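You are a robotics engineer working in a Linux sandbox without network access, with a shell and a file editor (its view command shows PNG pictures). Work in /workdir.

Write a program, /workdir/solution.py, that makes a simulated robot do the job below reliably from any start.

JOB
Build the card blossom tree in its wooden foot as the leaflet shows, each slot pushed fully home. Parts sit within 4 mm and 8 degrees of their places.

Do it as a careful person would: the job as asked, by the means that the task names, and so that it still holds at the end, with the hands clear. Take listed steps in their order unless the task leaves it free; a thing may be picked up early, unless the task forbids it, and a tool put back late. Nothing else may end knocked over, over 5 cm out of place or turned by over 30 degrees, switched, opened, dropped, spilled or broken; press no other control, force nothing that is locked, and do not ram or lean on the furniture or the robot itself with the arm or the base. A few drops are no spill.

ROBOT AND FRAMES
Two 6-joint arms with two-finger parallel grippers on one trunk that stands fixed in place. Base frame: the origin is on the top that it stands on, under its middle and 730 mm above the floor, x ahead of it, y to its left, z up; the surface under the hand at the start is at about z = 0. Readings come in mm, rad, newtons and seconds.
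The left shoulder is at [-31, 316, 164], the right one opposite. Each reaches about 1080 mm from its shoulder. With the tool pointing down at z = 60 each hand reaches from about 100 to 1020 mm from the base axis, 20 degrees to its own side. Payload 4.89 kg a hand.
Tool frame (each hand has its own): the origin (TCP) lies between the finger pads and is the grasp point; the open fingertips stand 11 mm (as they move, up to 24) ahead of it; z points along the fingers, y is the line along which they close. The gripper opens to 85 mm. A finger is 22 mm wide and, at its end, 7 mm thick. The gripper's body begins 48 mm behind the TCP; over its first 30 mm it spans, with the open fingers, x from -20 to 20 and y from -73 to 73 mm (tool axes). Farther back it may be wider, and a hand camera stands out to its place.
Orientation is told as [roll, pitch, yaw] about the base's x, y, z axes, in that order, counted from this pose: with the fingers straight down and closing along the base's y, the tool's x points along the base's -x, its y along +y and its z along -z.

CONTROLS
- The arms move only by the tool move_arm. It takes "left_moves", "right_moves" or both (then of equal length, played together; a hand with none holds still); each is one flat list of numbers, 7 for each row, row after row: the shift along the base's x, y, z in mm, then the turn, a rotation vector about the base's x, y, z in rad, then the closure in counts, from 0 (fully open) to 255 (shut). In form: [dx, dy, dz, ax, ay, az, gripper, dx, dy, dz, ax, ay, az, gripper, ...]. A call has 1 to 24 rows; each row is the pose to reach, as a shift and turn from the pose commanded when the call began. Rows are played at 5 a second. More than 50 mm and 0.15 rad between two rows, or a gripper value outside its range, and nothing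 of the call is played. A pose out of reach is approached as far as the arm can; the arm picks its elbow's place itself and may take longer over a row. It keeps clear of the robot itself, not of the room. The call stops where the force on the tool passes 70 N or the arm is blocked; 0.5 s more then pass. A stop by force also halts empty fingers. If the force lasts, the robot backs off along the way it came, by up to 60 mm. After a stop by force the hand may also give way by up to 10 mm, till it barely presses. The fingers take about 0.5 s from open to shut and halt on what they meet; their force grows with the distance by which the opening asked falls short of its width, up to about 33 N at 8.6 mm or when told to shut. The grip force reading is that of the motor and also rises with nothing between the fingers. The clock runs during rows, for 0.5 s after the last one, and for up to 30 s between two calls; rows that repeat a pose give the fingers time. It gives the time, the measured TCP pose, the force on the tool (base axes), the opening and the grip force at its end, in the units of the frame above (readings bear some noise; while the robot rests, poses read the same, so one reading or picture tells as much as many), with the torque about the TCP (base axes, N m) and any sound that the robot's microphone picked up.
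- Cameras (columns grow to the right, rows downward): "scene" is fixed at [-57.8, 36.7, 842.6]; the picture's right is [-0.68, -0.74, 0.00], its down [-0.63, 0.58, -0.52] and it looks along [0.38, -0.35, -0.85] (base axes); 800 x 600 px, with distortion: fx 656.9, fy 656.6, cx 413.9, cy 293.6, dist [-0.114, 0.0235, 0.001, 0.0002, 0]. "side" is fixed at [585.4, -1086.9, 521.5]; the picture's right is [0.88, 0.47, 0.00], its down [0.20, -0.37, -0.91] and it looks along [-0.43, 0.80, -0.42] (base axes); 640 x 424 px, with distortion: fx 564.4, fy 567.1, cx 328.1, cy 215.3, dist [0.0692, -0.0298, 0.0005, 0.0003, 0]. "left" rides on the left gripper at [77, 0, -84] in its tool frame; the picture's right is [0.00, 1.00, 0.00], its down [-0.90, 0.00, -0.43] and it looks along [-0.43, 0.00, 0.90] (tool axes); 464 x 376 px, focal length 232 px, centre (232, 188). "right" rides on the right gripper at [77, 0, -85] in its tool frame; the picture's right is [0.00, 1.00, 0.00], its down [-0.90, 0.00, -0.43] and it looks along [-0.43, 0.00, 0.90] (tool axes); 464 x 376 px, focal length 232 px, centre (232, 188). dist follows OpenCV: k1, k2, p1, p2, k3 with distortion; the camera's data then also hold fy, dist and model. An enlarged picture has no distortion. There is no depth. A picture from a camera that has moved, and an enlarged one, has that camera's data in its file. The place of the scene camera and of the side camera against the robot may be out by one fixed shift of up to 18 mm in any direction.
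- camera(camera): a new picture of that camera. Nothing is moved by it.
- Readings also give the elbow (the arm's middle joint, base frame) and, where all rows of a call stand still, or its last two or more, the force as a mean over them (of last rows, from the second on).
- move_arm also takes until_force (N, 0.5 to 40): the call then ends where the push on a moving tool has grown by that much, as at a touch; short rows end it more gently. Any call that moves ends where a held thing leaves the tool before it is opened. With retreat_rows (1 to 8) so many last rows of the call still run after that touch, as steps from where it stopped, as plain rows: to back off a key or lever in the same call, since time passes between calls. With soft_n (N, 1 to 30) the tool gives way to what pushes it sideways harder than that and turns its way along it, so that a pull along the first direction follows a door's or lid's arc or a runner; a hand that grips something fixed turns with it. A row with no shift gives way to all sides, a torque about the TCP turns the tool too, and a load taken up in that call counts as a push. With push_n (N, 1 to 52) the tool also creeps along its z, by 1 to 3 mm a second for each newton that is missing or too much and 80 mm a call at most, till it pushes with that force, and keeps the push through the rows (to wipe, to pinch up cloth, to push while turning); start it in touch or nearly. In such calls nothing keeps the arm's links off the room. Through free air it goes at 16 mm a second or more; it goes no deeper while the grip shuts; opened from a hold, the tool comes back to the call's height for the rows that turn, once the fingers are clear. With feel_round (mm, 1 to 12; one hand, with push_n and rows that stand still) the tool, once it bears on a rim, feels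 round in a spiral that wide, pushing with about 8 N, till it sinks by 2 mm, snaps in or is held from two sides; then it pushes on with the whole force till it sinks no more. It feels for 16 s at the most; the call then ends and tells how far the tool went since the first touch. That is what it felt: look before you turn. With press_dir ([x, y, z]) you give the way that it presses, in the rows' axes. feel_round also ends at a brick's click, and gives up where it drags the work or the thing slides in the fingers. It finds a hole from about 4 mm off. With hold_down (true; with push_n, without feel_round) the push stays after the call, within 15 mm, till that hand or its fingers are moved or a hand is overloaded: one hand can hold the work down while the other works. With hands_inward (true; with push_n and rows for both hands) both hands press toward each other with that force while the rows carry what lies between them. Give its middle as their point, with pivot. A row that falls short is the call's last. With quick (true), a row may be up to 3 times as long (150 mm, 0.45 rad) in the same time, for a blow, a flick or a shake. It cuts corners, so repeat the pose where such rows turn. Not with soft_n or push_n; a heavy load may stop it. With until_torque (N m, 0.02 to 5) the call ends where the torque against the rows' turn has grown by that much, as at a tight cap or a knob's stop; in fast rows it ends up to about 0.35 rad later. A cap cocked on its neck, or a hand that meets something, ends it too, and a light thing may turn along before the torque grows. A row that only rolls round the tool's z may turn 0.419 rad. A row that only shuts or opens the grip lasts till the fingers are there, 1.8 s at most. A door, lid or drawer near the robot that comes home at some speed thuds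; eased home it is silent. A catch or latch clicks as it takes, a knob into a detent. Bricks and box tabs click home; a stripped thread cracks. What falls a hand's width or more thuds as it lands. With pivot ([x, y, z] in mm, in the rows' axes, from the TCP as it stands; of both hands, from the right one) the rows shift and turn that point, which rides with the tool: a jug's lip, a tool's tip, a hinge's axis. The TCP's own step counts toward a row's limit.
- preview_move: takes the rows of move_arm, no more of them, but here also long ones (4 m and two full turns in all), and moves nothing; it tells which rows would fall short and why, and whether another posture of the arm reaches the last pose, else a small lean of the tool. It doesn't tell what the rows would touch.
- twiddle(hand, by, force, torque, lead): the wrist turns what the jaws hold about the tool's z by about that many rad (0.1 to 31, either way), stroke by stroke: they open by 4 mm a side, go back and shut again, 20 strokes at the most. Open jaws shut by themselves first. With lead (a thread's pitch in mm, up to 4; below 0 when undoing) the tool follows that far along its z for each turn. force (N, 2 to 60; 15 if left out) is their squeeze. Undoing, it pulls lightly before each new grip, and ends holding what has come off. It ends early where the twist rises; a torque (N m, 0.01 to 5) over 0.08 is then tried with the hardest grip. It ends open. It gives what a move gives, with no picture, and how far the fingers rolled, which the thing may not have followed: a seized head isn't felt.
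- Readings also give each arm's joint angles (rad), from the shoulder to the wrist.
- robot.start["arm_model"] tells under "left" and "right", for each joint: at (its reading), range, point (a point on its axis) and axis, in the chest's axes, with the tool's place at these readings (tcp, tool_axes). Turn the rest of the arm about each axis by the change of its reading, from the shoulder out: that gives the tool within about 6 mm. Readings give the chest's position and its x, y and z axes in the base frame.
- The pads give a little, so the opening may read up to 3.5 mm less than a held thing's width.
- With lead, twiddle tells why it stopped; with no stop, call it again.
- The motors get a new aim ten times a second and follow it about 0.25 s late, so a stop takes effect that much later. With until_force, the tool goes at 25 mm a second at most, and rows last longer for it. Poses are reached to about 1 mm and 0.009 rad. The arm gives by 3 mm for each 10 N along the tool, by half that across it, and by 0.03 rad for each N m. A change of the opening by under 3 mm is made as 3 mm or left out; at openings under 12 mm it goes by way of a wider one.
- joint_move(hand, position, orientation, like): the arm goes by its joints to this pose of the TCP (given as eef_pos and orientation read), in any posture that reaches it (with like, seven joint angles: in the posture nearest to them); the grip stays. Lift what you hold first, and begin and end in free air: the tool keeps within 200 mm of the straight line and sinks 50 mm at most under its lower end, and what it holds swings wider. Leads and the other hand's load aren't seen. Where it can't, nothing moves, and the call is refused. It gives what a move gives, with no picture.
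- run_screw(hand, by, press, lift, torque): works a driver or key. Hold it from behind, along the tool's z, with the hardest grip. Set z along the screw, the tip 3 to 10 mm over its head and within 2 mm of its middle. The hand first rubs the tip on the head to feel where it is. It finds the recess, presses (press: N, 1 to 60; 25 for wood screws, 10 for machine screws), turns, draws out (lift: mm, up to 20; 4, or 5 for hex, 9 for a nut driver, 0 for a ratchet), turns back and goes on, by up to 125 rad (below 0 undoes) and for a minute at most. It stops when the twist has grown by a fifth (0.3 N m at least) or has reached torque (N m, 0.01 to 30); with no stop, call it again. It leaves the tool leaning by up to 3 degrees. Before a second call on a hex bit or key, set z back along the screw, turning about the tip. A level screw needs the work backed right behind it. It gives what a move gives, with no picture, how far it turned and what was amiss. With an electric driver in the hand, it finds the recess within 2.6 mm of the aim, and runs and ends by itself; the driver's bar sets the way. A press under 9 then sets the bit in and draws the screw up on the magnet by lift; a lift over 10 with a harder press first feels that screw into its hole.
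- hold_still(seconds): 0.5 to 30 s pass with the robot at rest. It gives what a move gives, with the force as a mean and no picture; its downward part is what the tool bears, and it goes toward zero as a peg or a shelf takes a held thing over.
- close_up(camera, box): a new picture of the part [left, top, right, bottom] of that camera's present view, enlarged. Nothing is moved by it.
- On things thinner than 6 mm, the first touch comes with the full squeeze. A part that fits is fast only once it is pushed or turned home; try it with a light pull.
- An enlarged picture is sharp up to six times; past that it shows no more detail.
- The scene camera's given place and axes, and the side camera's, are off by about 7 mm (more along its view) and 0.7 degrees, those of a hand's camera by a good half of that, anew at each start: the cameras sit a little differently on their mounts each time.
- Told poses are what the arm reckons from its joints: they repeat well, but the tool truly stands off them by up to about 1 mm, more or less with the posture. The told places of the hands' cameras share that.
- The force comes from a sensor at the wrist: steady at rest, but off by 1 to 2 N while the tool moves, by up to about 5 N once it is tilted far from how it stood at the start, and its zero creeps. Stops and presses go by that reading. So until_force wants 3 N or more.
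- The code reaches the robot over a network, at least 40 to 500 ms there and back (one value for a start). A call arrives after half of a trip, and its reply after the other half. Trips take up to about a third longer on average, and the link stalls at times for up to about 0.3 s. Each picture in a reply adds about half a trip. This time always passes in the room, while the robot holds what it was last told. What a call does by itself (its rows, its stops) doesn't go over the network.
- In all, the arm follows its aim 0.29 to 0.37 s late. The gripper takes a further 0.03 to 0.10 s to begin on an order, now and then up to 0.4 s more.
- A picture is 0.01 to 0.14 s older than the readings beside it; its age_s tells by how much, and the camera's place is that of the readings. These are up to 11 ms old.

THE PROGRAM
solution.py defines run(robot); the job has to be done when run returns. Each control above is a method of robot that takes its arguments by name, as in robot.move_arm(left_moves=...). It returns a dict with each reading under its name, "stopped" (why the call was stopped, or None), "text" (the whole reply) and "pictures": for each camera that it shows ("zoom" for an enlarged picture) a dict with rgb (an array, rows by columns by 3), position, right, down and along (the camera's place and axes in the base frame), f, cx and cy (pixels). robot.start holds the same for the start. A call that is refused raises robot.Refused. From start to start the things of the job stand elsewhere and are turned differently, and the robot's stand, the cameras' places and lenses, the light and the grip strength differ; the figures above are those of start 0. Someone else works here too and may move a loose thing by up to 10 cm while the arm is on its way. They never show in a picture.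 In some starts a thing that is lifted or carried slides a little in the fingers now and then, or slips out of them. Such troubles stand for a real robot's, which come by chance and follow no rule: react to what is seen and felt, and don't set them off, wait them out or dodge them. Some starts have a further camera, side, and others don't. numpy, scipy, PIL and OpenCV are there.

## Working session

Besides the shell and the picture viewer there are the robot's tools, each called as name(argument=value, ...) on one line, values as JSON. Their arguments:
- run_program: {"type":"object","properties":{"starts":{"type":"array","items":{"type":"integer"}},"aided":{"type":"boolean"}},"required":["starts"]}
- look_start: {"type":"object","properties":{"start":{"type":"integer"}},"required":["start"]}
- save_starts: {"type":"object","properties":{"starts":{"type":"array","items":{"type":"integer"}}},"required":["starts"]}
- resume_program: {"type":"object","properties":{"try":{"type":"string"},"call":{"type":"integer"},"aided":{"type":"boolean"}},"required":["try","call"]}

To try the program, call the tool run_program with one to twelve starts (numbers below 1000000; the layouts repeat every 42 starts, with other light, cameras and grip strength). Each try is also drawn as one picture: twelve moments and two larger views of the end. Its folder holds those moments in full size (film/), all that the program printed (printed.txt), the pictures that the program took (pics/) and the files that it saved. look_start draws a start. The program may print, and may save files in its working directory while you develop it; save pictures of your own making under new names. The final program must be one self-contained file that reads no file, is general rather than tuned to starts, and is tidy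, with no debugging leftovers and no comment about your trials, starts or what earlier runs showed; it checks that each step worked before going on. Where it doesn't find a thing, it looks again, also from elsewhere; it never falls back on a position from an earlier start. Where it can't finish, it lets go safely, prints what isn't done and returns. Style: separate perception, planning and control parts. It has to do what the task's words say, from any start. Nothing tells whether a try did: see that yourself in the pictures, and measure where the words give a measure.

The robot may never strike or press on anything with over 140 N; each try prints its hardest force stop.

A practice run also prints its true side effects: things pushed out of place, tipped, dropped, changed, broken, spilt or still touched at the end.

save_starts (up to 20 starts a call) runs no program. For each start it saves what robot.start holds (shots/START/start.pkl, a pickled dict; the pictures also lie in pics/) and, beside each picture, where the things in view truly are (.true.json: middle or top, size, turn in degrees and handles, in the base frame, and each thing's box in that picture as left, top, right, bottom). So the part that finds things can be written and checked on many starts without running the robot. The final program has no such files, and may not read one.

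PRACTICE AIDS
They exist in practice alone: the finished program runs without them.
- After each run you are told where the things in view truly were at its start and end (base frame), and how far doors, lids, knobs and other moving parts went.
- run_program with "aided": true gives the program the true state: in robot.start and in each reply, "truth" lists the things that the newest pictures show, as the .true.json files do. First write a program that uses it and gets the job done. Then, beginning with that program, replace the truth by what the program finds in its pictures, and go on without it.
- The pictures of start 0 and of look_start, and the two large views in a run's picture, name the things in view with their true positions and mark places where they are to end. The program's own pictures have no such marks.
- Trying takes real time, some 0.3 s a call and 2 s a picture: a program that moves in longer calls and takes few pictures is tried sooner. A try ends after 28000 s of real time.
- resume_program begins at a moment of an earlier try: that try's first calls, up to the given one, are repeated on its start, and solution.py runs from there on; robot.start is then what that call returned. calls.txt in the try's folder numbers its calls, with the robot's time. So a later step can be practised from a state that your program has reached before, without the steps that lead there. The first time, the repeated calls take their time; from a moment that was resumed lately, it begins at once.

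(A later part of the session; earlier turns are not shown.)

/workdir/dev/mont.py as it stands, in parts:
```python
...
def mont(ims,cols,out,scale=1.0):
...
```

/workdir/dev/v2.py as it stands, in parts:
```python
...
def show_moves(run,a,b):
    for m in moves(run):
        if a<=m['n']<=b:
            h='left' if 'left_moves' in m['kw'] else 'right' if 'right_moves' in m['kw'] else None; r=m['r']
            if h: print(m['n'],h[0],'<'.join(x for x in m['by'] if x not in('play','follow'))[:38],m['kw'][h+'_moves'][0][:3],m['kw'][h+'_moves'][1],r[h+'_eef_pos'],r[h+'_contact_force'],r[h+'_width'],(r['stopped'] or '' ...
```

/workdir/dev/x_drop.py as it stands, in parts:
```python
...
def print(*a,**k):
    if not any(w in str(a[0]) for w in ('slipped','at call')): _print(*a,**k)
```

```bash
cd /workdir/dev; cat src/40_scene.py; cat src/65_job_plan.py
```

```text
# ======================================================================================
# What the program knows about the table, and how much room that leaves
# ======================================================================================

WALL_X = 700.0
CLUTTER_HEIGHT = 146.0
UNSEEN_HEIGHT = 270.0
FAR = 60.0
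OWN_ARM_MARGIN, OWN_PEDESTAL_MARGIN = 29.0, 16.0
ROOTS = ("foot", "stand", "rack5", "rack4", "leaflet")


@dataclass(frozen=True)
class Thing:
    """A thing on the table, in a hand, or on another thing.

    seat is its due pose in the frame of what it rests on; on the table, that is its home.
    """
    kind: str
    pose: np.ndarray
    on: str = None
    colour: str = None
    seat: np.ndarray = None

    @property
    def shape(self):
        return SHAPES[self.kind]

    @property
    def fallen(self):
        return self.kind == "disc" and self.on is None

    @property
    def tilt(self):
        """The angle between the face of a card or disc and the table."""
        return np.arccos(min(abs(self.pose[2, 1]), 1))

    @property
    def lying(self):
        return self.fallen and self.tilt < 0.15


@dataclass(frozen=True)
class ArmState:
    """Joints and opening of an arm; what it holds, and that part's pose in the tool frame.

    barred lists joint angles at which the arm was stopped; plans keep away from them.
    """
    joints: np.ndarray
    opening: float = 85.0
    part: str = None
    hold: np.ndarray = None
    barred: tuple = ()


def moved_things(things, name, new_pose):
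    """The things with one of them at a new pose; all that rests on it goes along."""
    change = new_pose @ inverse(things[name].pose)
    things = {**things, name: replace(things[name], pose=new_pose)}
    for other in [other for other, thing in things.items() if thing.on == name]:
        things = moved_things(things, other, change @ things[other].pose)
    return things


def sphere_gaps(a, b):
    """For each sphere of a (n, m, 4), the gap to the nearest sphere of b ((n,) k, 4)."""
    centres = np.swapaxes(b[..., :3], -1, -2)
    squares = (a[..., :3] ** 2).sum(-1)[..., None] + (centres ** 2).sum(-2)[..., None, :] - 2 * a[..., :3] @ centres
    return (np.sqrt(np.maximum(squares, 0)) - b[..., None, :, 3]).min(-1) - a[..., 3]


def placed_spheres(tools, spheres):
    centres = spheres[:, :3] @ np.swapaxes(tools[:, :3, :3], 1, 2) + tools[:, None, :3, 3]
    return np.concatenate([centres, np.broadcast_to(spheres[:, 3:], centres.shape[:2] + (1,))], axis=-1)


@dataclass(frozen=True, eq=False)
class Scene:
    """Things by name, the state of both arms, and whether all things on the table have been found.

    least_room is the gap that plans leave to an arm's links, its gripper and its load.
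    Changes give a new scene, so plans can look ahead.
    """
    things: dict
    arms: dict
    known: bool = True
    least_room: tuple = (8.0, 2.0, 2.0)

    def with_thing(self, name, thing):
        return replace(self, things={**self.things, name: thing})

    def with_arm(self, hand, **changes):
        return replace(self, arms={**self.arms, hand: replace(self.arms[hand], **changes)})

    def barring(self, hand, *joints):
        return self.with_arm(hand, barred=self.arms[hand].barred + joints)

    def moved(self, name, new_pose):
        return replace(self, things=moved_things(self.things, name, new_pose))

    def found_at(self, name, place):
        """The scene with a thing found at a new place on the table; its home goes along."""
        thing = self.things[name]
        return self.with_thing(name, replace(thing, seat=place @ inverse(thing.pose) @ thing.seat)).moved(name, place)

    def without(self, name):
        return replace(self, things={key: thing for key, thing in self.things.items() if key != name})

    def taken(self, hand, name, hold):
        scene = self.with_thing(name, replace(self.things[name], on=hand))
        return scene.with_arm(hand, part=name, hold=hold, opening=CARD_THICKNESS)

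    def seated(self, name, on, seat):
        """The scene with a part in a seat, which is a pose in the frame of what it rests on; None is the table."""
        thing = self.things[name]
        scene = self.with_thing(name, replace(thing, pose=self.things[on].pose @ seat if on else seat, on=on, seat=seat))
        return scene.with_arm(thing.on, part=None, hold=None) if thing.on in HANDS else scene

    def root(self, name):
        """The thing on the table that carries this one."""
        on = self.things[name].on
        return self.root(on) if on in self.things else name

    def group(self, name):
        """A thing on the table and all that it carries."""
        return [other for other in self.things if self.root(other) == name]

    def tool(self, hand):
        return forward_kinematics(hand, self.arms[hand].joints)[0]

    def pose_of(self, name):
        thing = self.things[name]
        return self.tool(thing.on) @ self.arms[thing.on].hold if thing.on in HANDS else thing.pose

    def posed_things(self):
        """The things, with those in a hand at the poses that the hands give them."""
        return {name: replace(thing, pose=self.pose_of(name)) for name, thing in self.things.items()}

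    def arm_spheres(self, hand, shell_only=False):
        """Spheres around an arm and its gripper as they stand, and around its pedestal."""
        arm = self.arms[hand]
        links = link_spheres(hand, arm.joints)[0]
        return np.concatenate([links if shell_only else padded(links), pedestal_spheres(hand),
                               placed_spheres(self.tool(hand)[None], hand_spheres(arm.opening))[0]])

    def room_gaps(self, spheres):
        """Gaps to the table, the wall, and the space beside the racks where other things stand."""
        x, y, z, radius = np.moveaxis(spheres, -1, 0)
        gaps = np.minimum(z, WALL_X - x)
        if not self.known:
            near_base = np.hypot(x - ARM_BASE[0], np.abs(y) + ARM_BASE[1]) < 270
            gaps = np.minimum(gaps, z - np.where(near_base, 0, UNSEEN_HEIGHT))
        last_rack = max(apply(self.things[rack].pose, SHAPES[rack].footprint)[:, 1].max() for rack in RACKS)
        beside = np.maximum(last_rack + 15 - y, 300 - x)
        gaps = np.minimum(gaps, np.maximum(beside, z - CLUTTER_HEIGHT))
        behind = np.maximum(np.maximum(470 + 0.6 * z - x, z - 270), -y)
        return np.minimum(gaps, behind) - radius

    def thing_gaps(self, spheres, skip=()):
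        gaps = np.full(spheres.shape[:-1], FAR)
        for name, thing in self.things.items():
            if name in skip:
                continue
            frame, shape = self.pose_of(name), thing.shape
            offsets = spheres[..., :3] - apply(frame, shape.centre)
            near = (offsets ** 2).sum(-1) < (shape.radius + spheres[..., 3] + FAR) ** 2
            if near.any():
                local = offsets[near] @ frame[:3, :3] + shape.centre
                gaps[near] = np.minimum(gaps[near], shape.distance(local) - spheres[near][:, 3])
        return gaps

    def clearances(self, hand, joints, touching=(), alone=False):
        """Smallest gaps of an arm's links, its gripper and its load, for each row of joints.

        The load may touch the things named in touching. With alone, the other arm is
        taken to be out of the way.
        """
        arm, other = self.arms[hand], self.arms[OTHER[hand]]
        joints = np.atleast_2d(joints)
        tools = forward_kinematics(hand, joints)
        shell = link_spheres(hand, joints)
        links = padded(shell)
        gripper = placed_spheres(tools, hand_spheres(arm.opening))
        skip = {arm.part, other.part} if alone else {arm.part}
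        other_arm = pedestal_spheres(OTHER[hand]) if alone else self.arm_spheres(OTHER[hand])

        def outside(spheres, ignored):
            return self.thing_gaps(spheres, ignored), self.room_gaps(spheres), sphere_gaps(spheres, other_arm)

        def least(*gaps):
            return np.min([column.min(1) for column in gaps], axis=0)

        link_gaps = least(*outside(links, skip), sphere_gaps(shell, MAST_SPHERES),
                          sphere_gaps(shell[:, LOWER_LINKS], TRUNK_SPHERES) + 6,
                          sphere_gaps(shell[:, NECK_LINKS], links[:, UPPER_LINKS]) + 8,
                          sphere_gaps(shell[:, NECK_LINKS], pedestal_spheres(hand)) + 8)
        gripper_gaps = least(*outside(gripper, skip), sphere_gaps(gripper, RESERVED_SPHERES),
                             sphere_gaps(gripper, shell[:, MAIN_LINKS]) - OWN_ARM_MARGIN,
                             sphere_gaps(gripper, pedestal_spheres(hand)) - OWN_PEDESTAL_MARGIN)
        if not arm.part:
            return link_gaps, gripper_gaps, np.full(len(joints), FAR)
        load = placed_spheres(tools @ arm.hold, self.things[arm.part].shape.spheres())
        return link_gaps, gripper_gaps, least(*outside(load, skip | set(touching)), sphere_gaps(load, links[:, :39]),
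                                              sphere_gaps(load, np.r_[MAST_SPHERES, pedestal_spheres(hand)]))


# ======================================================================================
# Planning: which hand takes which part, and how
# ======================================================================================

WORK_OPENING, PINCH_OPENING = 17.0, 58.0
PINCH_HEIGHT = 19.5
OFF_TABLE = 5.0
STEEP = 0.8
STROKE_RISE = 60.0
GOOD_ROOM = np.array([22.0, 6.5, 8.0])
TIGHT_ROOM = (4.0, 0.5, 0.5)
TOUCHING_ROOM = (0.0, -5.0, -30.0)
HOVER_ROOM = 18.0
SECURE_DEPTH = 32
LONGEST_DRAG = 42.0
WIDEST_TWIST = 0.35
DRAG_COST = 8.0
FAIR_COST = 34.0
WAITING_COST = 4.0
RETRIEVAL_BONUS = 40.0


@dataclass(frozen=True, eq=False)
class Grasp:
    """The tool's pose in the frame of a part, and how awkward that is."""
    tool: np.ndarray
    cost: float


@dataclass(frozen=True)
class Pick:
    """Takes a part out of its seat; rise is the height over the seat at which the hand hovers."""
    hand: str
    part: str
    grasp: Grasp
    rise: float


@dataclass(frozen=True)
class Place:
    """Puts the part in a hand into a seat, which is a pose in the frame of what it is to rest on."""
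    hand: str
    part: str
    on: str
    seat: np.ndarray
    rise: float


@dataclass(frozen=True)
class Drag(Pick):
    """Draws a thing over the table to a goal, by a part that sits in it."""
    goal: np.ndarray


@dataclass(frozen=True)
class Press(Pick):
    """Grips a part that sits badly and pushes it home."""


@dataclass(frozen=True)
class Pinch(Pick):
    """Takes a disc that lies on the table by its rim."""


@dataclass(frozen=True)
class TakeOver(Pick):
    """Takes a disc by its faces out of the other hand, which holds it up at a place."""
    place: np.ndarray


@dataclass(frozen=True)
class Topple:
    """Pushes a fallen disc over with shut fingers, from a tool pose along a way, so that it comes to lie at a goal."""
    hand: str
    part: str
    tool: np.ndarray
    way: np.ndarray
    goal: np.ndarray


@dataclass(frozen=True)
class Sweep(Topple):
    """Draws a fallen disc over the table, with the tool at a pose that sets the fingertips on it."""


def shallowness(shape, tool):
    """By how much a grasp falls short of the depth at which a part that slides down stays between the pads."""
    pad = itertools.product(np.linspace(-0.5, 0.5, 7) * FINGER_WIDTH, [0], np.linspace(-12, FINGERTIP, 10))
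    pad = apply(tool, list(pad))
    slid = pad[:, ::2] + np.outer(np.arange(SECURE_DEPTH), (0, 1))[:, None]
    return np.logical_or.accumulate((shape.outline_distance(slid) > 0).all(1)).sum()


def grasps_round(kind, spots):
    """Grasps that lean in a part's plane, the handiest first.

    A spot is (x, z, how far beside it the fingers pass, how far beyond it they reach, cost); its mirror image is one too.
    """
    grasps = []
    for x, z, aside, depth, cost in sorted(set(spots) | {(-x, z, -aside, *rest) for x, z, aside, *rest in spots}):
        for lean, roll in itertools.product(range(-60, 61, 15), (0, np.pi)):
            tool = pose((x, 0, z), (0, np.radians(lean), 0)) @ pose((aside, 0, FINGERTIP - depth), (0, 0, roll)) @ TOOL_DOWN
            grasps.append(Grasp(tool, cost + (lean / 20) ** 2 + 0.45 * shallowness(SHAPES[kind], tool)))
    return sorted(grasps, key=lambda grasp: grasp.cost)


BRANCH_SPOTS = [(55, 149, 0, 16, 6), (105, 109, 0, 16, 14)]
GRASPS = {"short": grasps_round("short", [(0, 110, 0, 19, 0), (0, 118, 0, 12, 0)] + BRANCH_SPOTS),
          "tall": grasps_round("tall", [(0, 185, 0, 19, 0), (0, 193, 0, 12, 0)] + BRANCH_SPOTS),
          "disc": grasps_round("disc", [(6.5, 4, 11, 11, 0), (0, 0, 0, -5, 0)])}
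RIM_GRASPS = [Grasp(inverse(resting(0)) @ level_pose(0, 0, np.radians(twist + side), PINCH_HEIGHT) @ TOOL_DOWN, abs(twist) / 10)
              for twist in range(-50, 51, 10) for side in (-90, 90)]


def cost_of(option):
    return option[0]


def passage(scenes, hand, joints, reached, touching=()):
    """Gaps (3, n) in all these scenes along a line of joint angles, as far as the arm can follow it."""
    smooth = np.r_[True, np.abs(np.diff(joints, axis=0)).max(1) < 0.3]
    joints = joints[np.logical_and.accumulate(reached & smooth)]
    gaps = np.full((3, len(joints)), FAR)
    for scene in scenes:
        if len(joints):
            gaps = np.minimum(gaps, scene.clearances(hand, joints, touching, alone=True))
        roomy = np.logical_and.accumulate((gaps.T >= scene.least_room).all(1))
        joints, gaps = joints[roomy], gaps[:, roomy]
    return gaps


def tightness(gaps):
    return 6 * (np.maximum(1 - gaps.min(1) / GOOD_ROOM, 0) ** 2).sum()


def blindness(scene, tool, root):
    """The cost of a pose from which the fingers hide much of a thing."""
    thing = scene.things[root]
    points, gripper = apply(thing.pose, thing.shape.edges.points), placed_spheres(tool[None], hand_spheres(10.0))[0]
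    seen = in_view(tool, points) & ~spheres_hide(gripper, (tool @ CAMERA_MOUNT)[:3, 3], points)
    return 60 * max(0.55 - seen.mean(), 0)


def crosses_short_card(thing):
    return thing.kind == "tall" and thing.on == "foot"


def freeing_rise(thing):
    """The lift that takes a seated part well clear of its seat."""
    return 150.0 if crosses_short_card(thing) else 45.0


@functools.lru_cache(maxsize=None)
def plausible_grasps(scene, hand, name):
    """The grasps with which a hand can stand at a seated part, and can see the seat from above."""
    thing = scene.things[name]
    grasps = GRASPS[thing.kind]
    tools = thing.pose @ np.array([grasp.tool for grasp in grasps])
    joints, good = postures(scene, hand, tools)
    good &= in_view(tools, thing.pose[:3, 3] - freeing_rise(thing) * UP)
    if good.any():
        gaps = scene.with_arm(hand, opening=WORK_OPENING).clearances(hand, joints[good], alone=True)
        good[good] = (np.transpose(gaps) >= scene.least_room).all(1)
    return set(itertools.compress(grasps, good))


@functools.lru_cache(maxsize=None)
def access(scene, hand, name, grasp):
    """Cost of taking a seated part out, or of putting it in, and the height to hover over its seat."""
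< truncated lines 378-529 >
... "foot":
        return plan_drag(scene, "foot", goal)
    started = scene.things["short"].on == "foot"
    halves = [scene] if started else [scene.seated("short", "foot", foot_seat(quarter + turn)) for turn in (0, 2)]
    half = dragged(halves[0], "foot", goal)
    trees = [half.seated("tall", "foot", foot_seat(quarter + turn)) for turn in (1, 3)]

    def short_card(source, targets, hands, room):
        cost, steps = (0.0, []) if started else cheapest_carry(source, targets, hands, "short", room)
        more, drag = plan_drag(after(source, steps), "foot", goal, hands) if cost < room else (0.0, [])
        return cost + more, steps + drag

    cost, tall = cheapest_carry(half, trees, HANDS, "tall", limit)
    more, short = short_card(scene, halves, HANDS, limit - cost)
    best = (cost + more, short + tall)
    if started or held_parts(scene):
        return best
    # The short card in the foot can bar the way back to the stand: then both are taken out first.
    no_short, no_tall = scene.without("short"), scene.without("tall")
    halves = [half.without("tall") for half in halves]
    for hand, tall_first in itertools.product(HANDS, (False, True)):
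        room = min(limit, best[0]) - WAITING_COST
        cost, tall = cheapest_carry(scene if tall_first else no_short, trees, [hand], "tall", room)
        more, short = short_card(no_tall if tall_first else scene, halves, [OTHER[hand]], room - cost)
        if cost + more < room:
            picks = tall[:1] + short[:1] if tall_first else short[:1] + tall[:1]
            best = (cost + more + WAITING_COST, picks + short[1:] + tall[1:])
    return best


def open_tips(scene):
    """The tips without a disc, in the leaflet's order."""
    return [tip for tip in TIPS
            if not any(thing.on == tip.card and gap(thing.seat, tip.seat())[0] < 1 for thing in scene.things.values())]


def on_tip(scene, name, tip):
    """The two scenes with a disc on a tip."""
    return [scene.seated(name, tip.card, tip.seat() @ level_pose(0, 0, turn)) for turn in (0, np.pi)]


def plan_disc(scene, tip):
    """Cost and steps for one tip, if a disc is left for it. Each hand favours the discs on its own side."""
    discs = [name for name, thing in scene.things.items() if thing.colour == tip.colour and thing.on not in CARDS]
    best = (np.inf if discs else 0.0, [])
    discs = [name for name in discs if name in held_parts(scene)] or discs
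    for hand, handicap in zip(HANDS, (0.0, 1.5)):
        for name in sorted(discs, key=lambda name: scene.things[name].pose[1, 3] * MIRROR[hand][1]):
            cost, steps = cheapest_carry(scene, on_tip(scene, name, tip), [hand], name, best[0] - handicap - 0.5)
            if cost + handicap < best[0]:
                best = (cost + handicap, steps)
    return best


def plan_discs(scene, limit=np.inf):
    """Cost and steps for the open tips. A tip that the others bar is served first among its colour."""
    tips = open_tips(scene)
    for _ in range(4):
        cost, steps = 0.0, []
        for tip in tips:
            more, disc_steps = plan_disc(after(scene, steps), tip)
            cost, steps = cost + more, steps + disc_steps
            if cost >= limit:
                break
        else:
            return cost, steps
        first = [other.colour for other in tips].index(tip.colour)
        if np.isfinite(cost) or tips[first] == tip:
            break
        tips.insert(first, tips.pop(tips.index(tip)))
    return np.inf, []


def free_goals(scene, name, distances, directions, twists=(0,)):
    """Poses close to its home to which a thing can be drawn over the table without meeting another."""
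    group = scene.group(name)
    outline, _ = sample_outline(SHAPES[name].footprint[:, :2], 12.0)
    spheres = [np.c_[outline, np.tile((20.0, 2.0), (len(outline), 1))]]
    spheres += [placed_spheres((inverse(scene.things[name].pose) @ scene.things[part].pose)[None],
                               scene.things[part].shape.spheres())[0] for part in group if part != name]
    robot = np.concatenate([MAST_SPHERES] + [pedestal_spheres(hand) for hand in HANDS])
    for distance, direction, twist in itertools.product(distances, directions, twists):
        goal = scene.things[name].seat @ level_pose(distance * np.cos(direction), distance * np.sin(direction), twist)
        passed = placed_spheres(np.array([blend(scene.things[name].pose, goal, 0.5), goal]), np.concatenate(spheres))
        if min(scene.thing_gaps(passed, group).min(), sphere_gaps(passed, robot).min()) > 6:
            yield goal


def free_rack(scene, rack):
    """Steps after which each disc of a rack can be taken."""
    def open_to_a_hand(then):
        return all(any(np.isfinite(best_transfer(then, then, hand, disc)[0]) for hand in HANDS)
                   for disc in then.group(rack) if disc != rack)

    if not held_parts(scene) and not open_to_a_hand(scene):
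        for goal in free_goals(scene, rack, [LONGEST_DRAG], (np.pi / 2, -np.pi / 2)):
            cost, steps = plan_drag(scene, rack, goal)
            if np.isfinite(cost) and open_to_a_hand(after(scene, steps)):
                return steps
    return []


def with_cards_in(scene, quarter):
    """The scene as it will be once both cards are in the foot."""
    for turn, card in enumerate(CARDS):
        if scene.things[card].on != "foot":
            scene = scene.seated(card, "foot", foot_seat(quarter + turn))
    return scene


def roomy_foot_goals(scene, quarter):
    """Some goals for the foot, the first of which leave the hands most ways to reach the tree's tips."""
    def ways(goal):
        tree = with_cards_in(scene.moved("foot", goal), quarter)
        tips = [tip for tip in open_tips(tree) if tip.colour == "pink"] or open_tips(tree)
        trials = [tree.with_thing("trial", Thing("disc", np.eye(4))).seated("trial", tip.card, tip.seat()) for tip in tips]
        return min((sum(len(plausible_grasps(trial, hand, "trial")) for hand in HANDS) for trial in trials), default=1)

    def distance_from_arm(goal):
        return np.linalg.norm(goal[:3, 3] - ARM_BASE)

    goals = free_goals(scene, "foot", (LONGEST_DRAG / 2, LONGEST_DRAG), np.arange(16) * np.pi / 8,
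                       (0, WIDEST_TWIST, -WIDEST_TWIST))
    rated = [(ways(goal), goal) for goal in sorted(goals, key=distance_from_arm, reverse=True)[:36]]
    return [goal for count, goal in sorted(rated, key=cost_of, reverse=True) if count][:12]


def plan_trunk(scene):
    """The steps that put the cards in, with the foot where its tips can be reached; or None."""
    quarters = [quarter_in_foot(scene, "short")] if scene.things["short"].on == "foot" else [0, 1]
    best_cost, best_steps, trees = 1000.0, None, []

    def foot_goals():
        yield None
        for number, goal in enumerate(roomy_foot_goals(scene, quarters[0]) if best_cost > FAIR_COST else ()):
            if best_cost > FAIR_COST + 2 * (number + 1):
                yield goal

    for goal in foot_goals():
        for quarter in quarters:
            disc_cost = plan_discs(with_cards_in(dragged(scene, "foot", goal), quarter), best_cost)[0]
            if disc_cost < best_cost:
                trees.append((disc_cost, quarter, goal))
                cost, steps = plan_cards(scene, quarter, goal, best_cost - disc_cost)
                if disc_cost + cost < best_cost:
                    best_cost, best_steps = disc_cost + cost, steps
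    if best_cost < FAIR_COST + 2 * DRAG_COST:
        return best_steps
    for stand_goal in free_goals(scene, "stand", [LONGEST_DRAG], np.arange(8) * np.pi / 4):
        drag_cost, drag = plan_drag(scene, "stand", stand_goal)
        for disc_cost, quarter, goal in sorted(trees, key=cost_of)[:6]:
            spent = drag_cost + disc_cost
            if spent < best_cost:
                cost, steps = plan_cards(after(scene, drag), quarter, goal, best_cost - spent)
                if spent + cost < best_cost:
                    best_cost, best_steps = spent + cost, drag + steps
    return best_steps


def plan_job(scene):
    """The steps that finish the tree, or None. Things that stand too tight are drawn aside a little."""
    for cached in (access, plausible_grasps, rim_pinches, lowest_heading):
        cached.cache_clear()
    if any(card not in scene.things for card in CARDS):
        return None
    steps = []
    for rack in RACKS:
        steps += free_rack(after(scene, steps), rack)
    trunk = plan_trunk(after(scene, steps))
    if trunk is None:
        return None
    cost, discs = plan_discs(after(scene, steps + trunk))
    return steps + trunk + discs if np.isfinite(cost) else None


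def plan_put_back(scene, hand, origin):
    """The step that returns the part in a hand to the seat that it came from, if there is a way."""
    name = scene.arms[hand].part
    seats = [origin.seat @ level_pose(0, 0, turn) for turn in (0, np.pi) if origin.on]
    return cheapest_carry(scene, [scene.seated(name, origin.on, seat) for seat in seats], [hand], name)[1]


def retrievable(scene, name):
    """Whether a fallen disc can be brought to a tip that takes its colour."""
    return any(cheapest_carry(scene, on_tip(scene, name, tip), HANDS, name)[1]
               for tip in open_tips(scene) if tip.colour == scene.things[name].colour)


def touches_at(point, asides):
    """Hands and tool poses with which shut fingers reach down to a point, or so far beside it; the most upright first."""
    leans, yaws = (0, 0.35, -0.35, 0.6, -0.6, 0.85, -0.85), np.arange(24) * np.pi / 12
    return [(hand, level_pose(*point[:2], yaw, point[2]) @ pose((np.sign(lean) * aside, 0, 0), (0, lean, 0))
             @ pose((-np.sign(lean) * FINGER_WIDTH / 2, 0, FINGERTIP)) @ TOOL_DOWN)
            for aside, lean, yaw, hand in itertools.product(asides, leans, yaws, HANDS)]


def able_to_follow(scene, touches, shifts):
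    """Those touches from which the shut fingers are free to make these shifts."""
    for hand, tool in touches:
        shut = scene.with_arm(hand, opening=0.0)
        if passage([shut], hand, *postures(scene, hand, shifted(tool, shifts))).shape[1] == len(shifts):
            yield hand, tool


def room_for_disc(scene, name, centres):
    """The gaps around a disc that lies at each of these places."""
    return scene.thing_gaps(np.c_[centres, np.full(len(centres), DISC_RADIUS)], [name])


def plan_topple(scene, name):
    """The step that lays a standing or steeply leaning disc flat, if there is a way."""
    thing, rises = scene.things[name], np.outer(np.linspace(0, STROKE_RISE, 4), UP)
    centre, overhang = thing.pose[:3, 3], DISC_RADIUS * np.cos(thing.tilt)
    upper_faces = [face for face in (thing.pose[:3, 1], -thing.pose[:3, 1]) if face[2] > -0.25]
    falls = [(outward, centre * (1, 1, 0) + (overhang + DISC_RADIUS) * outward)
             for outward in unit(upper_faces * np.array([1, 1, 0]))]
    for outward, goal in sorted(falls, key=lambda fall: -room_for_disc(scene, name, [fall[1]])[0]):
        way, behind_top = (2 * overhang + 50) * outward, centre + (centre[2] - 9) * UP - (overhang + 22) * outward
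        touches = able_to_follow(scene, touches_at(behind_top, [0]), rises)
        for hand, tool in able_to_follow(scene.without(name), touches, np.r_[np.linspace(0 * way, way, 6), way + rises]):
            return [Topple(hand, name, tool, way, pose(goal) @ resting(0))]
    return []


def plan_sweep(scene, name):
    """The step that draws a lying or slightly leaning disc to where it can be retrieved, or else into the open."""
    thing, others = scene.things[name], scene.without(name)
    flat = thing.pose if thing.lying else level_pose(*thing.pose[:2, 3], 0) @ resting(0)
    raised = (thing.pose[2, 3] - flat[2, 3] + 14 * np.tan(thing.tilt)) * UP
    touches = touches_at(flat[:3, 3] + (CARD_THICKNESS / 2 + OFF_TABLE) * UP, (0, 12))
    touches = list(able_to_follow(others, touches, np.array([0 * raised, raised])))
    most_room, steps = room_for_disc(scene, name, [flat[:3, 3]])[0] + 10, []
    for distance, direction in itertools.product((35, 60, 110, 170, 240) if touches else (), np.arange(32) * np.pi / 16):
        way = distance * np.array([np.cos(direction), np.sin(direction), 0])
        line, goal = np.linspace(0 * way, way, distance // 10 + 1), shifted(flat, way)
        gaps = room_for_disc(scene, name, flat[:3, 3] + line)
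        if gaps.min() < min(gaps[0], 3) - 1 or gaps[-1] < 8:
            continue
        will_do = retrievable(scene.moved(name, goal), name)
        if will_do or gaps[-1] > most_room:
            shifts = np.r_[line, way + np.outer(np.linspace(0, STROKE_RISE, 4), UP) + raised]
            for hand, tool in itertools.islice(able_to_follow(others, touches, shifts), 1):
                most_room, steps = gaps[-1], [Sweep(hand, name, shifted(tool, raised), way, goal)]
                if will_do:
                    return steps
    return steps


def plan_stroke(scene, name):
    """The step that brings a fallen disc nearer to being retrieved, if there is a way."""
    return plan_topple(scene, name) if scene.things[name].tilt > STEEP else plan_sweep(scene, name)


def plan_press(scene, name):
    """The step that pushes a part home, if there is a way."""
    return [Press(pick.hand, name, pick.grasp, pick.rise) for pick in cheapest_carry(scene, [scene], HANDS, name)[1][:1]]


def mating_pose(scene, step):
    """Where to set a part down. The tall card meets both the foot and the short card, which has some play in it."""
    seat = scene.things[step.on].pose @ step.seat
    if (step.part, step.on) != ("tall", "foot"):
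        return seat
    crossing = (0, 0, CROSSING_HEIGHT)
    return shifted(seat, (apply(scene.things["short"].pose, crossing) - apply(seat, crossing)) * (0.5, 0.5, 0))


def free_spots(scene, hand):
    """Tool poses that hold a hand's part just over a free spot of the table, the roomiest first."""
    arm = scene.arms[hand]
    upright = pose(-scene.things[arm.part].shape.outline[:, 1].min() * UP)
    standing = FACE_UP if arm.opening > DISC_RADIUS else upright
    places = [level_pose(*spot, yaw, 30) @ standing for spot in open_spots(scene) for yaw in np.arange(6) * np.pi / 3]
    return roomy_poses(scene, hand, places @ inverse(arm.hold))


def lookout(scene, hand, hover):
    """The highest pose straight over a hovering hand's that leaves it as much room, and a free way there."""
    tools = shifted(hover, np.outer(np.arange(0, 121, 10), UP))
    joints, reached = inverse_kinematics(hand, tools)
    bars = bar_gaps(scene.arms[hand], joints)
    gaps = passage([replace(scene, least_room=TOUCHING_ROOM)], hand, joints, reached & (bars >= bars[0]))
    first = gaps[:, :1]
    passable = np.logical_and.accumulate(((gaps >= np.minimum(first, GOOD_ROOM[:, None]) - 1) | (first < 0)).all(0))
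    enough = passable & (gaps >= np.minimum(first, HOVER_ROOM) - 1).all(0)
    return tools[np.flatnonzero(enough).max(initial=0)]
```

```bash
cd /workdir/dev; ./py <<'E'
run='038_start87'
show_moves(run,376,402)
L=log(run)
E=[e for e in L if 385<e['n']<445]
print([(e['n'],e['by'][:2],os.path.basename(e['path'])) for e in E])
mont([cv2.imread(e['path']) for e in E[:6]],3,'/tmp/a.png',1.0)
E
```

```text
376 l send<shift<align<approach<take_hold [-0.55, 0.26, 0.0] 1 [225.5, -108.3, 99.5] [0.1, -0.2, -1.1] 16.8 
378 l send<shift<align<approach<take_hold [-0.05, -0.84, 0.0] 1 [224.6, -109.5, 99.4] [0.1, -0.4, -0.8] 16.8 
380 l send<shift<align<approach<take_hold [0.65, 0.46, 0.0] 1 [225.8, -109.3, 99.5] [0.1, 0.3, -0.9] 16.8 
381 l send<shift<go_to_height<take_hold<pick [-0.0, -0.0, -45.09] 12 [225.4, -108.5, 54.2] [0.9, 0.3, -0.9] 16.8 
382 l send<open<grip<take_hold<pick [0.0, 0.0, 0.0] 2 [225.4, -108.5, 54.2] [0.7, -0.3, -0.9] 2.3 
384 l send<shift<lift<pick<perform [0.0, 0.0, 45.0] 7 [225.7, -109.1, 99.4] [0.7, -0.5, -1.3] 2.3 
385 l send<shift<go_to_height<rise<lift [0.0, 0.0, 120.0] 13 [226.0, -109.1, 146.8] [-0.2, -0.1, -1.2] 0.0 stopped in row 6 (left hand): 
386 l send<shift<go_to_height<rise<back_off [0.0, 0.0, 120.0] 13 [225.7, -109.0, 266.2] [0.4, -0.4, -1.9] 0.0 
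387 l send<open<take_hold<pick<perform [0.0, 0.0, 0.0] 2 [225.7, -109.1, 266.2] [0.3, -0.1, -2.2] 16.8 
389 l send<travel<go_to<approach [10.57, -25.14, -46.8] 8 [236.3, -134.3, 220.4] [-0.2, 0.5, 0.0] 16.8 
392 l send<shift<go_to_height<approach<take_ [-0.0, -0.0, -121.0] 11 [236.2, -134.6, 99.1] [0.4, 1.0, 0.6] 16.8 
395 l send<slide<align<approach [0.47, 0.54, 0.2] 1 [236.9, -133.8, 99.1] [-0.1, 0.3, 0.6] 16.8 
397 l send<shift<go_to_height<take_hold<pick [-0.0, -0.0, -44.7] 12 [236.7, -133.8, 54.9] [0.2, 1.4, 0.2] 16.8 
398 l send<open<grip<take_hold<pick [0.0, 0.0, 0.0] 2 [236.7, -133.8, 54.9] [0.4, 1.4, 0.2] 0.0 
400 l send<open<release<let_go<take_hold [0.0, 0.0, 0.0] 2 [236.7, -133.8, 54.9] [0.6, 1.0, 0.3] 16.8 
401 l send<shift<go_to_height<let_go<take_ho [0.0, 0.0, 44.5] 5 [236.8, -133.5, 98.3] [-0.2, 0.2, 0.1] 16.8 
402 l send<shift<go_to_height<rise<back_off [0.0, 0.0, 120.0] 13 [236.6, -133.7, 218.9] [0.3, 0.3, 0.2] 16.8 
[(391, ['glance', 'approach'], '435_left.png'), (394, ['picture_of', 'look'], '438_zoom.png'), (406, ['overviews', 'seek'], '451_left.png'), (407, ['overviews', 'seek'], '452_zoom.png'), (411, ['overviews', 'seek'], '456_left.png'), (412, ['overviews', 'seek'], '457_zoom.png'), (416, ['overviews', 'seek'], '461_left.png'), (417, ['overviews', 'seek'], '462_zoom.png'), (421, ['overviews', 'seek'], '466_left.png'), (422, ['overviews', 'seek'], '467_zoom.png'), (428, ['overviews', 'seek'], '474_left.png'), (429, ['overviews', 'seek'], '475_zoom.png'), (433, ['overviews', 'seek'], '479_left.png'), (434, ['overviews', 'seek'], '480_zoom.png'), (438, ['overviews', 'seek'], '484_left.png'), (439, ['overviews', 'seek'], '485_zoom.png'), (443, ['overviews', 'seek'], '489_left.png'), (444, ['overviews', 'seek'], '490_zoom.png')]
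```

View /tmp/a.png

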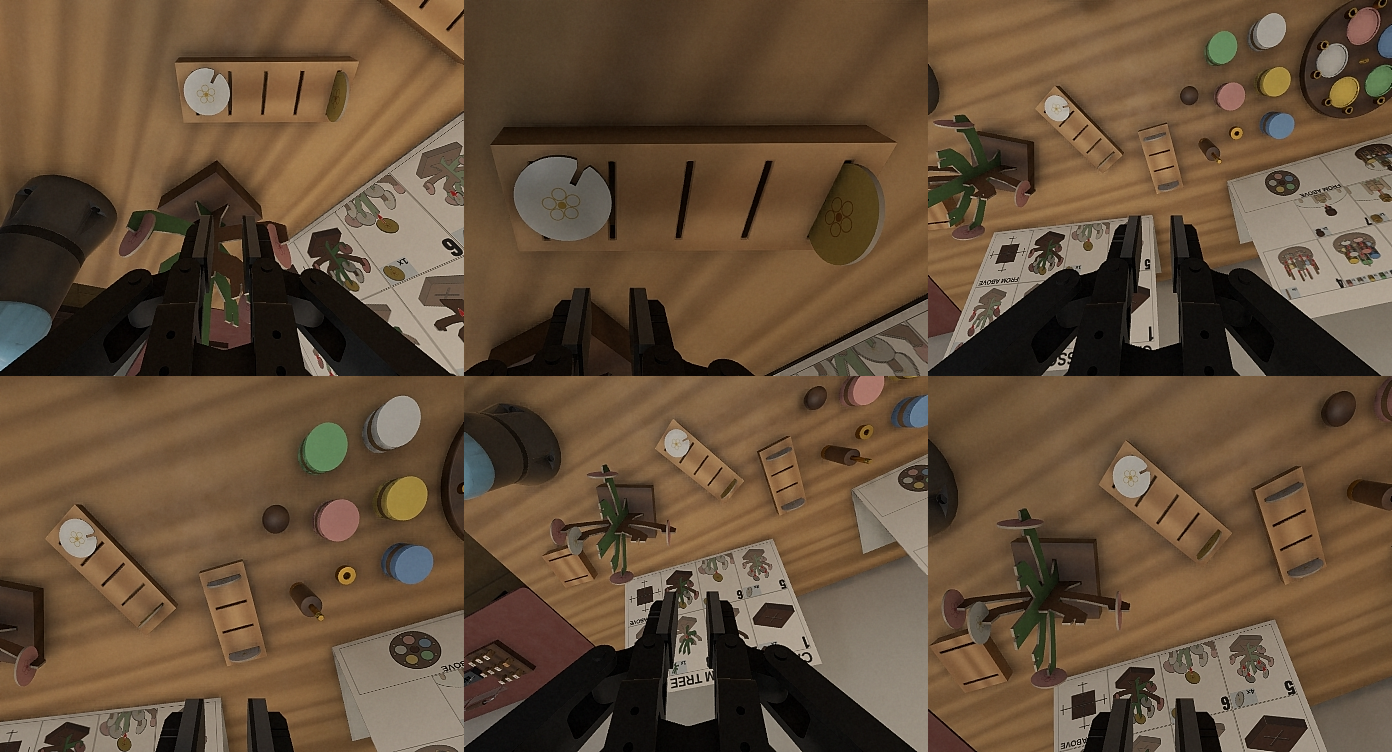

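```bash
cd /workdir/dev; sed -n 168,330p src/65_job_plan.py; sed -n 150,224p src/60_paths.py
```

```text
@functools.lru_cache(maxsize=None)
def access(scene, hand, name, grasp):
    """Cost of taking a seated part out, or of putting it in, and the height to hover over its seat."""
    thing = scene.things[name]
    first = round(freeing_rise(thing) / 15)
    rises = 15.0 * np.arange(first + 7)
    tools = shifted(thing.pose @ grasp.tool, np.outer(rises, UP))
    scenes = scene.with_arm(hand, opening=WORK_OPENING), scene.taken(hand, name, inverse(grasp.tool))
    supports = (thing.on, "short") if crosses_short_card(thing) else (thing.on,)
    gaps = passage(scenes, hand, *postures(scene, hand, tools), supports)
    if gaps.shape[1] <= first:
        return np.inf, None
    room = np.minimum(gaps[1:, first:].min(0), HOVER_ROOM)
    hover = first + np.argmax(room > room.max() - 2)
    unseen = blindness(scene, tools[hover], thing.on) if thing.kind in CARDS else 0.0
    return tightness(gaps[:, :hover + 1]) + unseen, rises[hover]


def best_transfer(source, target, hand, name, limit=np.inf):
    """Cost and grasp for taking a part from its seat in one scene to its seat in another."""
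    best = None
    if source.arms[hand].part or source.things[name].on in HANDS:
        return np.inf, None
    for grasp in GRASPS[source.things[name].kind]:
        if grasp.cost >= limit:
            break
        if not all(grasp in plausible_grasps(scene, hand, name) for scene in (source, target)):
            continue
        cost = grasp.cost + access(source, hand, name, grasp)[0]
        if cost < limit:
            cost += access(target, hand, name, grasp)[0]
        if cost < limit:
            limit, best = cost, grasp
    return (limit if best else np.inf), best


@functools.lru_cache(maxsize=None)
def rim_pinches(scene, hand, name):
    """The ways in which a hand can get a fallen disc by its rim, the best first: each a hold and the steps to it."""
    thing, options = scene.things[name], []
    if thing.on == hand:
        return [(scene.arms[hand].hold, [])]
    for grasp in RIM_GRASPS if thing.lying and not held_parts(scene) else ():
        tools = shifted(thing.pose @ grasp.tool, np.outer((OFF_TABLE, 20, 35, 50, 65), UP))
        gaps = passage([scene.with_arm(hand, opening=PINCH_OPENING)], hand, *postures(scene, hand, tools))
        if gaps.shape[1] == len(tools):
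            options.append((grasp.cost + tightness(gaps), inverse(grasp.tool), [Pinch(hand, name, grasp, 50.0)]))
    return [option[1:] for option in sorted(options, key=cost_of)]


def open_spots(scene):
    """Places (x, y) in front of the robot, those first that lie farthest from all things."""
    spheres = np.array(list(itertools.product(range(200, 500, 70), range(-550, 60, 75), [0.0], [150.0])))
    return spheres[np.argsort(-scene.thing_gaps(spheres, held_parts(scene))), :2]


def meeting_place(scene, taker, grasp):
    """A pose at which the other hand can hold its disc upright for this one to take; or None."""
    giver, scene = OTHER[taker], scene.with_arm(taker, joints=REST, opening=WORK_OPENING)
    hold = scene.arms[giver].hold
    fingers = (placed_spheres(tool[None], hand_spheres(scene.arms[hand].opening))
               for hand, tool in ((taker, grasp.tool), (giver, inverse(hold))))
    if sphere_gaps(*fingers).min() < 4:
        return None
    places = np.array([level_pose(*spot, yaw, height) for height in (300, 420) for spot in open_spots(scene)
                       for yaw in np.arange(8) * np.pi / 4])
    places = places[postures(scene, taker, places @ grasp.tool)[1]]
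    for tool in roomy_poses(scene, giver, places @ inverse(hold)):
        meeting = scene.with_arm(giver, joints=inverse_kinematics(giver, tool)[0][0])
        joints, good = postures(scene, taker, shifted(tool @ hold @ grasp.tool, np.outer((0, 30, 60, 90), UP)))
        if good.all() and (np.transpose(meeting.clearances(taker, joints)) > (TRAVEL_ROOM, 3.0, 0.0)).all():
            return tool @ hold
    return None


def retrieve(source, target, hand, name):
    """Cost and steps for a fallen disc: the other hand lifts it by its rim and holds it up for this one."""
    giver, thing = OTHER[hand], target.things[name]
    pinches = rim_pinches(source, giver, name)
    grasps = [grasp for grasp in GRASPS["disc"] if pinches and grasp in plausible_grasps(target, hand, name)]
    for grasp, (hold, steps) in itertools.product(grasps, pinches):
        cost, rise = access(target, hand, name, grasp)
        lifted = source.taken(giver, name, hold).with_arm(giver, opening=2 * DISC_RADIUS)
        place = meeting_place(lifted, hand, grasp) if np.isfinite(cost) else None
        if place is not None:
            handing_on = [TakeOver(hand, name, grasp, 60.0, place), Place(hand, name, thing.on, thing.seat, rise)]
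            return grasp.cost + cost - RETRIEVAL_BONUS, steps + handing_on
    return np.inf, []


def carry(source, target, hand, name, limit=np.inf):
    """Cost and steps for one part, from where it is in one scene to its seat in another."""
    thing = source.things[name]
    if thing.fallen or (thing.on in HANDS and source.arms[thing.on].opening > DISC_RADIUS):
        return retrieve(source, target, hand, name)
    if source.arms[hand].part == name:
        cost, grasp, steps = None, Grasp(inverse(source.arms[hand].hold), 0.0), []
    else:
        cost, grasp = best_transfer(source, target, hand, name, limit)
        if grasp is None:
            return np.inf, []
        steps = [Pick(hand, name, grasp, access(source, hand, name, grasp)[1])]
    placing, rise = access(target, hand, name, grasp)
    return (cost if steps else placing), steps + [Place(hand, name, target.things[name].on, target.things[name].seat, rise)]


def cheapest_carry(source, targets, hands, name, limit=np.inf):
    best = (np.inf, [])
    for hand, target in itertools.product(hands, targets):
        option = carry(source, target, hand, name, min(limit, best[0]))
        if option[0] < best[0]:
            best = option
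    return best


def quarter_in_foot(scene, card):
    return round(wrap(yaw_of(scene.things[card].pose) - yaw_of(scene.things["foot"].pose)) / (np.pi / 2))


def dragged(scene, name, goal):
    return scene if goal is None else scene.moved(name, goal)


def after(scene, steps):
    """The scene once these steps are done."""
    for step in steps:
        if isinstance(step, Place):
            scene = scene.seated(step.part, step.on, step.seat)
        elif isinstance(step, Drag):
            scene = scene.moved(scene.root(step.part), step.goal)
    return scene


def plan_drag(scene, name, goal, hands=HANDS):
    """Cost and steps for drawing a thing on the table to a goal, if it has one."""
    if goal is None:
        return 0.0, []
    way = goal[:3, 3] - scene.things[name].pose[:3, 3]
    parts = [part for part, thing in scene.things.items() if thing.on == name]
    if not parts:
        return np.inf, []
    handle = "tall" if "tall" in parts else max(parts, key=lambda part: scene.things[part].pose[:3, 3] @ way)
    moved = scene.moved(name, goal)
    cost, grasp, hand = min((best_transfer(scene, moved, hand, handle, 12.0) + (hand,) for hand in hands), key=cost_of)
    if grasp is None:
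        return np.inf, []
    return DRAG_COST + cost / 2, [Drag(hand, handle, grasp, access(scene, hand, handle, grasp)[1], goal)]


def plan_cards(scene, quarter, goal, limit):
    """Cost and steps for the cards that are not in the foot yet, and for drawing the foot to its goal.

    quarter tells the short card's slot.
    """
    if scene.things["tall"].on == "foot":
        return plan_drag(scene, "foot", goal)
    started = scene.things["short"].on == "foot"
    halves = [scene] if started else [scene.seated("short", "foot", foot_seat(quarter + turn)) for turn in (0, 2)]
    half = dragged(halves[0], "foot", goal)
    trees = [half.seated("tall", "foot", foot_seat(quarter + turn)) for turn in (1, 3)]

    def short_card(source, targets, hands, room):
     ((150, -150, 0), 520, 3.0, 0.4)]]


def viewing_tool(target, distance, azimuth, slope):
    """Tool pose whose camera sees the target, clear of the fingers, along an azimuth and a slope from straight down."""
    camera = level_pose(target[0], target[1], azimuth, target[2]) @ pose(turn=(0, -slope, 0))
    camera = camera @ np.array([[0, 1, 0, 0], [1, 0, 0, 0], [0, 0, -1, distance], [0, 0, 0, 1]])
    return camera @ pose(turn=(-CLEAR_OF_FINGERS, 0, 0)) @ inverse(CAMERA_MOUNT)


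def views_around(scene, hand, target, distances, slope):
    """Tool poses that see the target from up to six sides, at the first of the distances that leaves room."""
    views = []
    for side, azimuth in enumerate(np.radians(np.arange(-150, 151, 60))):
        choices = [viewing_tool(target, distance, azimuth + aside, slope)
                   for aside in (0, 0.35, -0.35) for distance in distances[side % len(distances)]]
        views += list(roomy_poses(scene, hand, choices)[:1])
    return sorted(views, key=lambda tool: inverse_kinematics(hand, tool)[0][0, 5])


def in_view(tools, points):
    """Whether points lie well within the picture of the hand's camera; one of the two may be many."""
    cameras = tools @ CAMERA_MOUNT
    local = ((points - cameras[..., :3, 3])[:, None, :] @ cameras[..., :3, :3])[:, 0]
    return (np.abs(local[:, :2]) * CAMERA_FOCAL < 0.42 * CAMERA_SIZE * local[:, 2:]).all(1)


def share_seen(scene, viewer, tool, points, target):
    """The share of these points that a hand's camera sees from a tool pose, past the robot and all things but one."""
    own_links = link_spheres(viewer, inverse_kinematics(viewer, tool)[0])[0, MAIN_LINKS]
    robot = np.r_[scene.arm_spheres(OTHER[viewer], shell_only=True), own_links, pedestal_spheres(viewer), MAST_SPHERES]
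    eye = (tool @ CAMERA_MOUNT)[:3, 3]
    hidden = ~in_view(tool, points) | spheres_hide(robot, eye, points)
    for name, thing in scene.things.items():
        if name != target and thing.on not in HANDS:
            hidden |= thing.shape.hides(apply(inverse(thing.pose), eye), apply(inverse(thing.pose), points), 1.0)
    return 1 - hidden.mean()


def views_of_fallen(scene, viewer, name):
    """Tool poses that see a fallen disc, the best first."""
    thing = scene.things[name]
    outline = apply(thing.pose, thing.shape.spheres()[:, :3])
    views = [view for slope in (0.5, 0.2) for view in views_around(scene, viewer, thing.pose[:3, 3], [(240, 330, 420)], slope)]
    return sorted(views, key=lambda tool: -share_seen(scene, viewer, tool, outline, name))


def views_of_load(scene, viewer, root):
    """Tool poses that see the face of the part in the other hand and a thing beneath it, the best first."""
    part = scene.arms[OTHER[viewer]].part
    frame, shape, base = scene.pose_of(part), scene.things[part].shape, scene.things[root]
    centre, outline = apply(frame, shape.centre), apply(frame, shape.spheres()[:, :3])
    corners = apply(base.pose, base.shape.footprint + (2 * base.shape.half[2] + 2) * UP)

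    def merit(tool):
        way = (tool @ CAMERA_MOUNT)[:3, 3] - centre
        seen = share_seen(scene, viewer, tool, outline, part) * (0.6 + 0.4 * share_seen(scene, viewer, tool, corners, part))
        return abs(unit(way) @ frame[:3, 1]) * seen - np.linalg.norm(way) / 5000

    choices = [viewing_tool(0.6 * centre + 0.4 * base.pose[:3, 3], *view) for view in
               itertools.product((300, 400, 520), np.arange(18) * np.pi / 9, (0.6, 0.8, 1.0))]
    rated = sorted(((merit(tool), tool) for tool in roomy_poses(scene, viewer, choices)), key=lambda pair: -pair[0])
    return [tool for value, tool in rated if value > 0.15]


def showing_poses(scene, hand, root):
    """Roomy tool poses, high over a thing, at which the other hand can see the part that this one holds."""
    arm = scene.arms[hand]
    x, y = scene.things[root].pose[:2, 3]
    turns = yaw_of(scene.pose_of(arm.part)) + np.array([0, 1, -1, 2, -2]) * np.pi / 4
    places = itertools.product(turns, (300, 380), (0, 130, -130), (0, 100))
    tools = [level_pose(x + ahead, y + aside, yaw, z) @ inverse(arm.hold) for yaw, z, aside, ahead in places]
    for tool in roomy_poses(scene, hand, tools)[::2]:
        if views_of_load(scene.with_arm(hand, joints=inverse_kinematics(hand, tool)[0][0]), OTHER[hand], root):
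            yield tool
```

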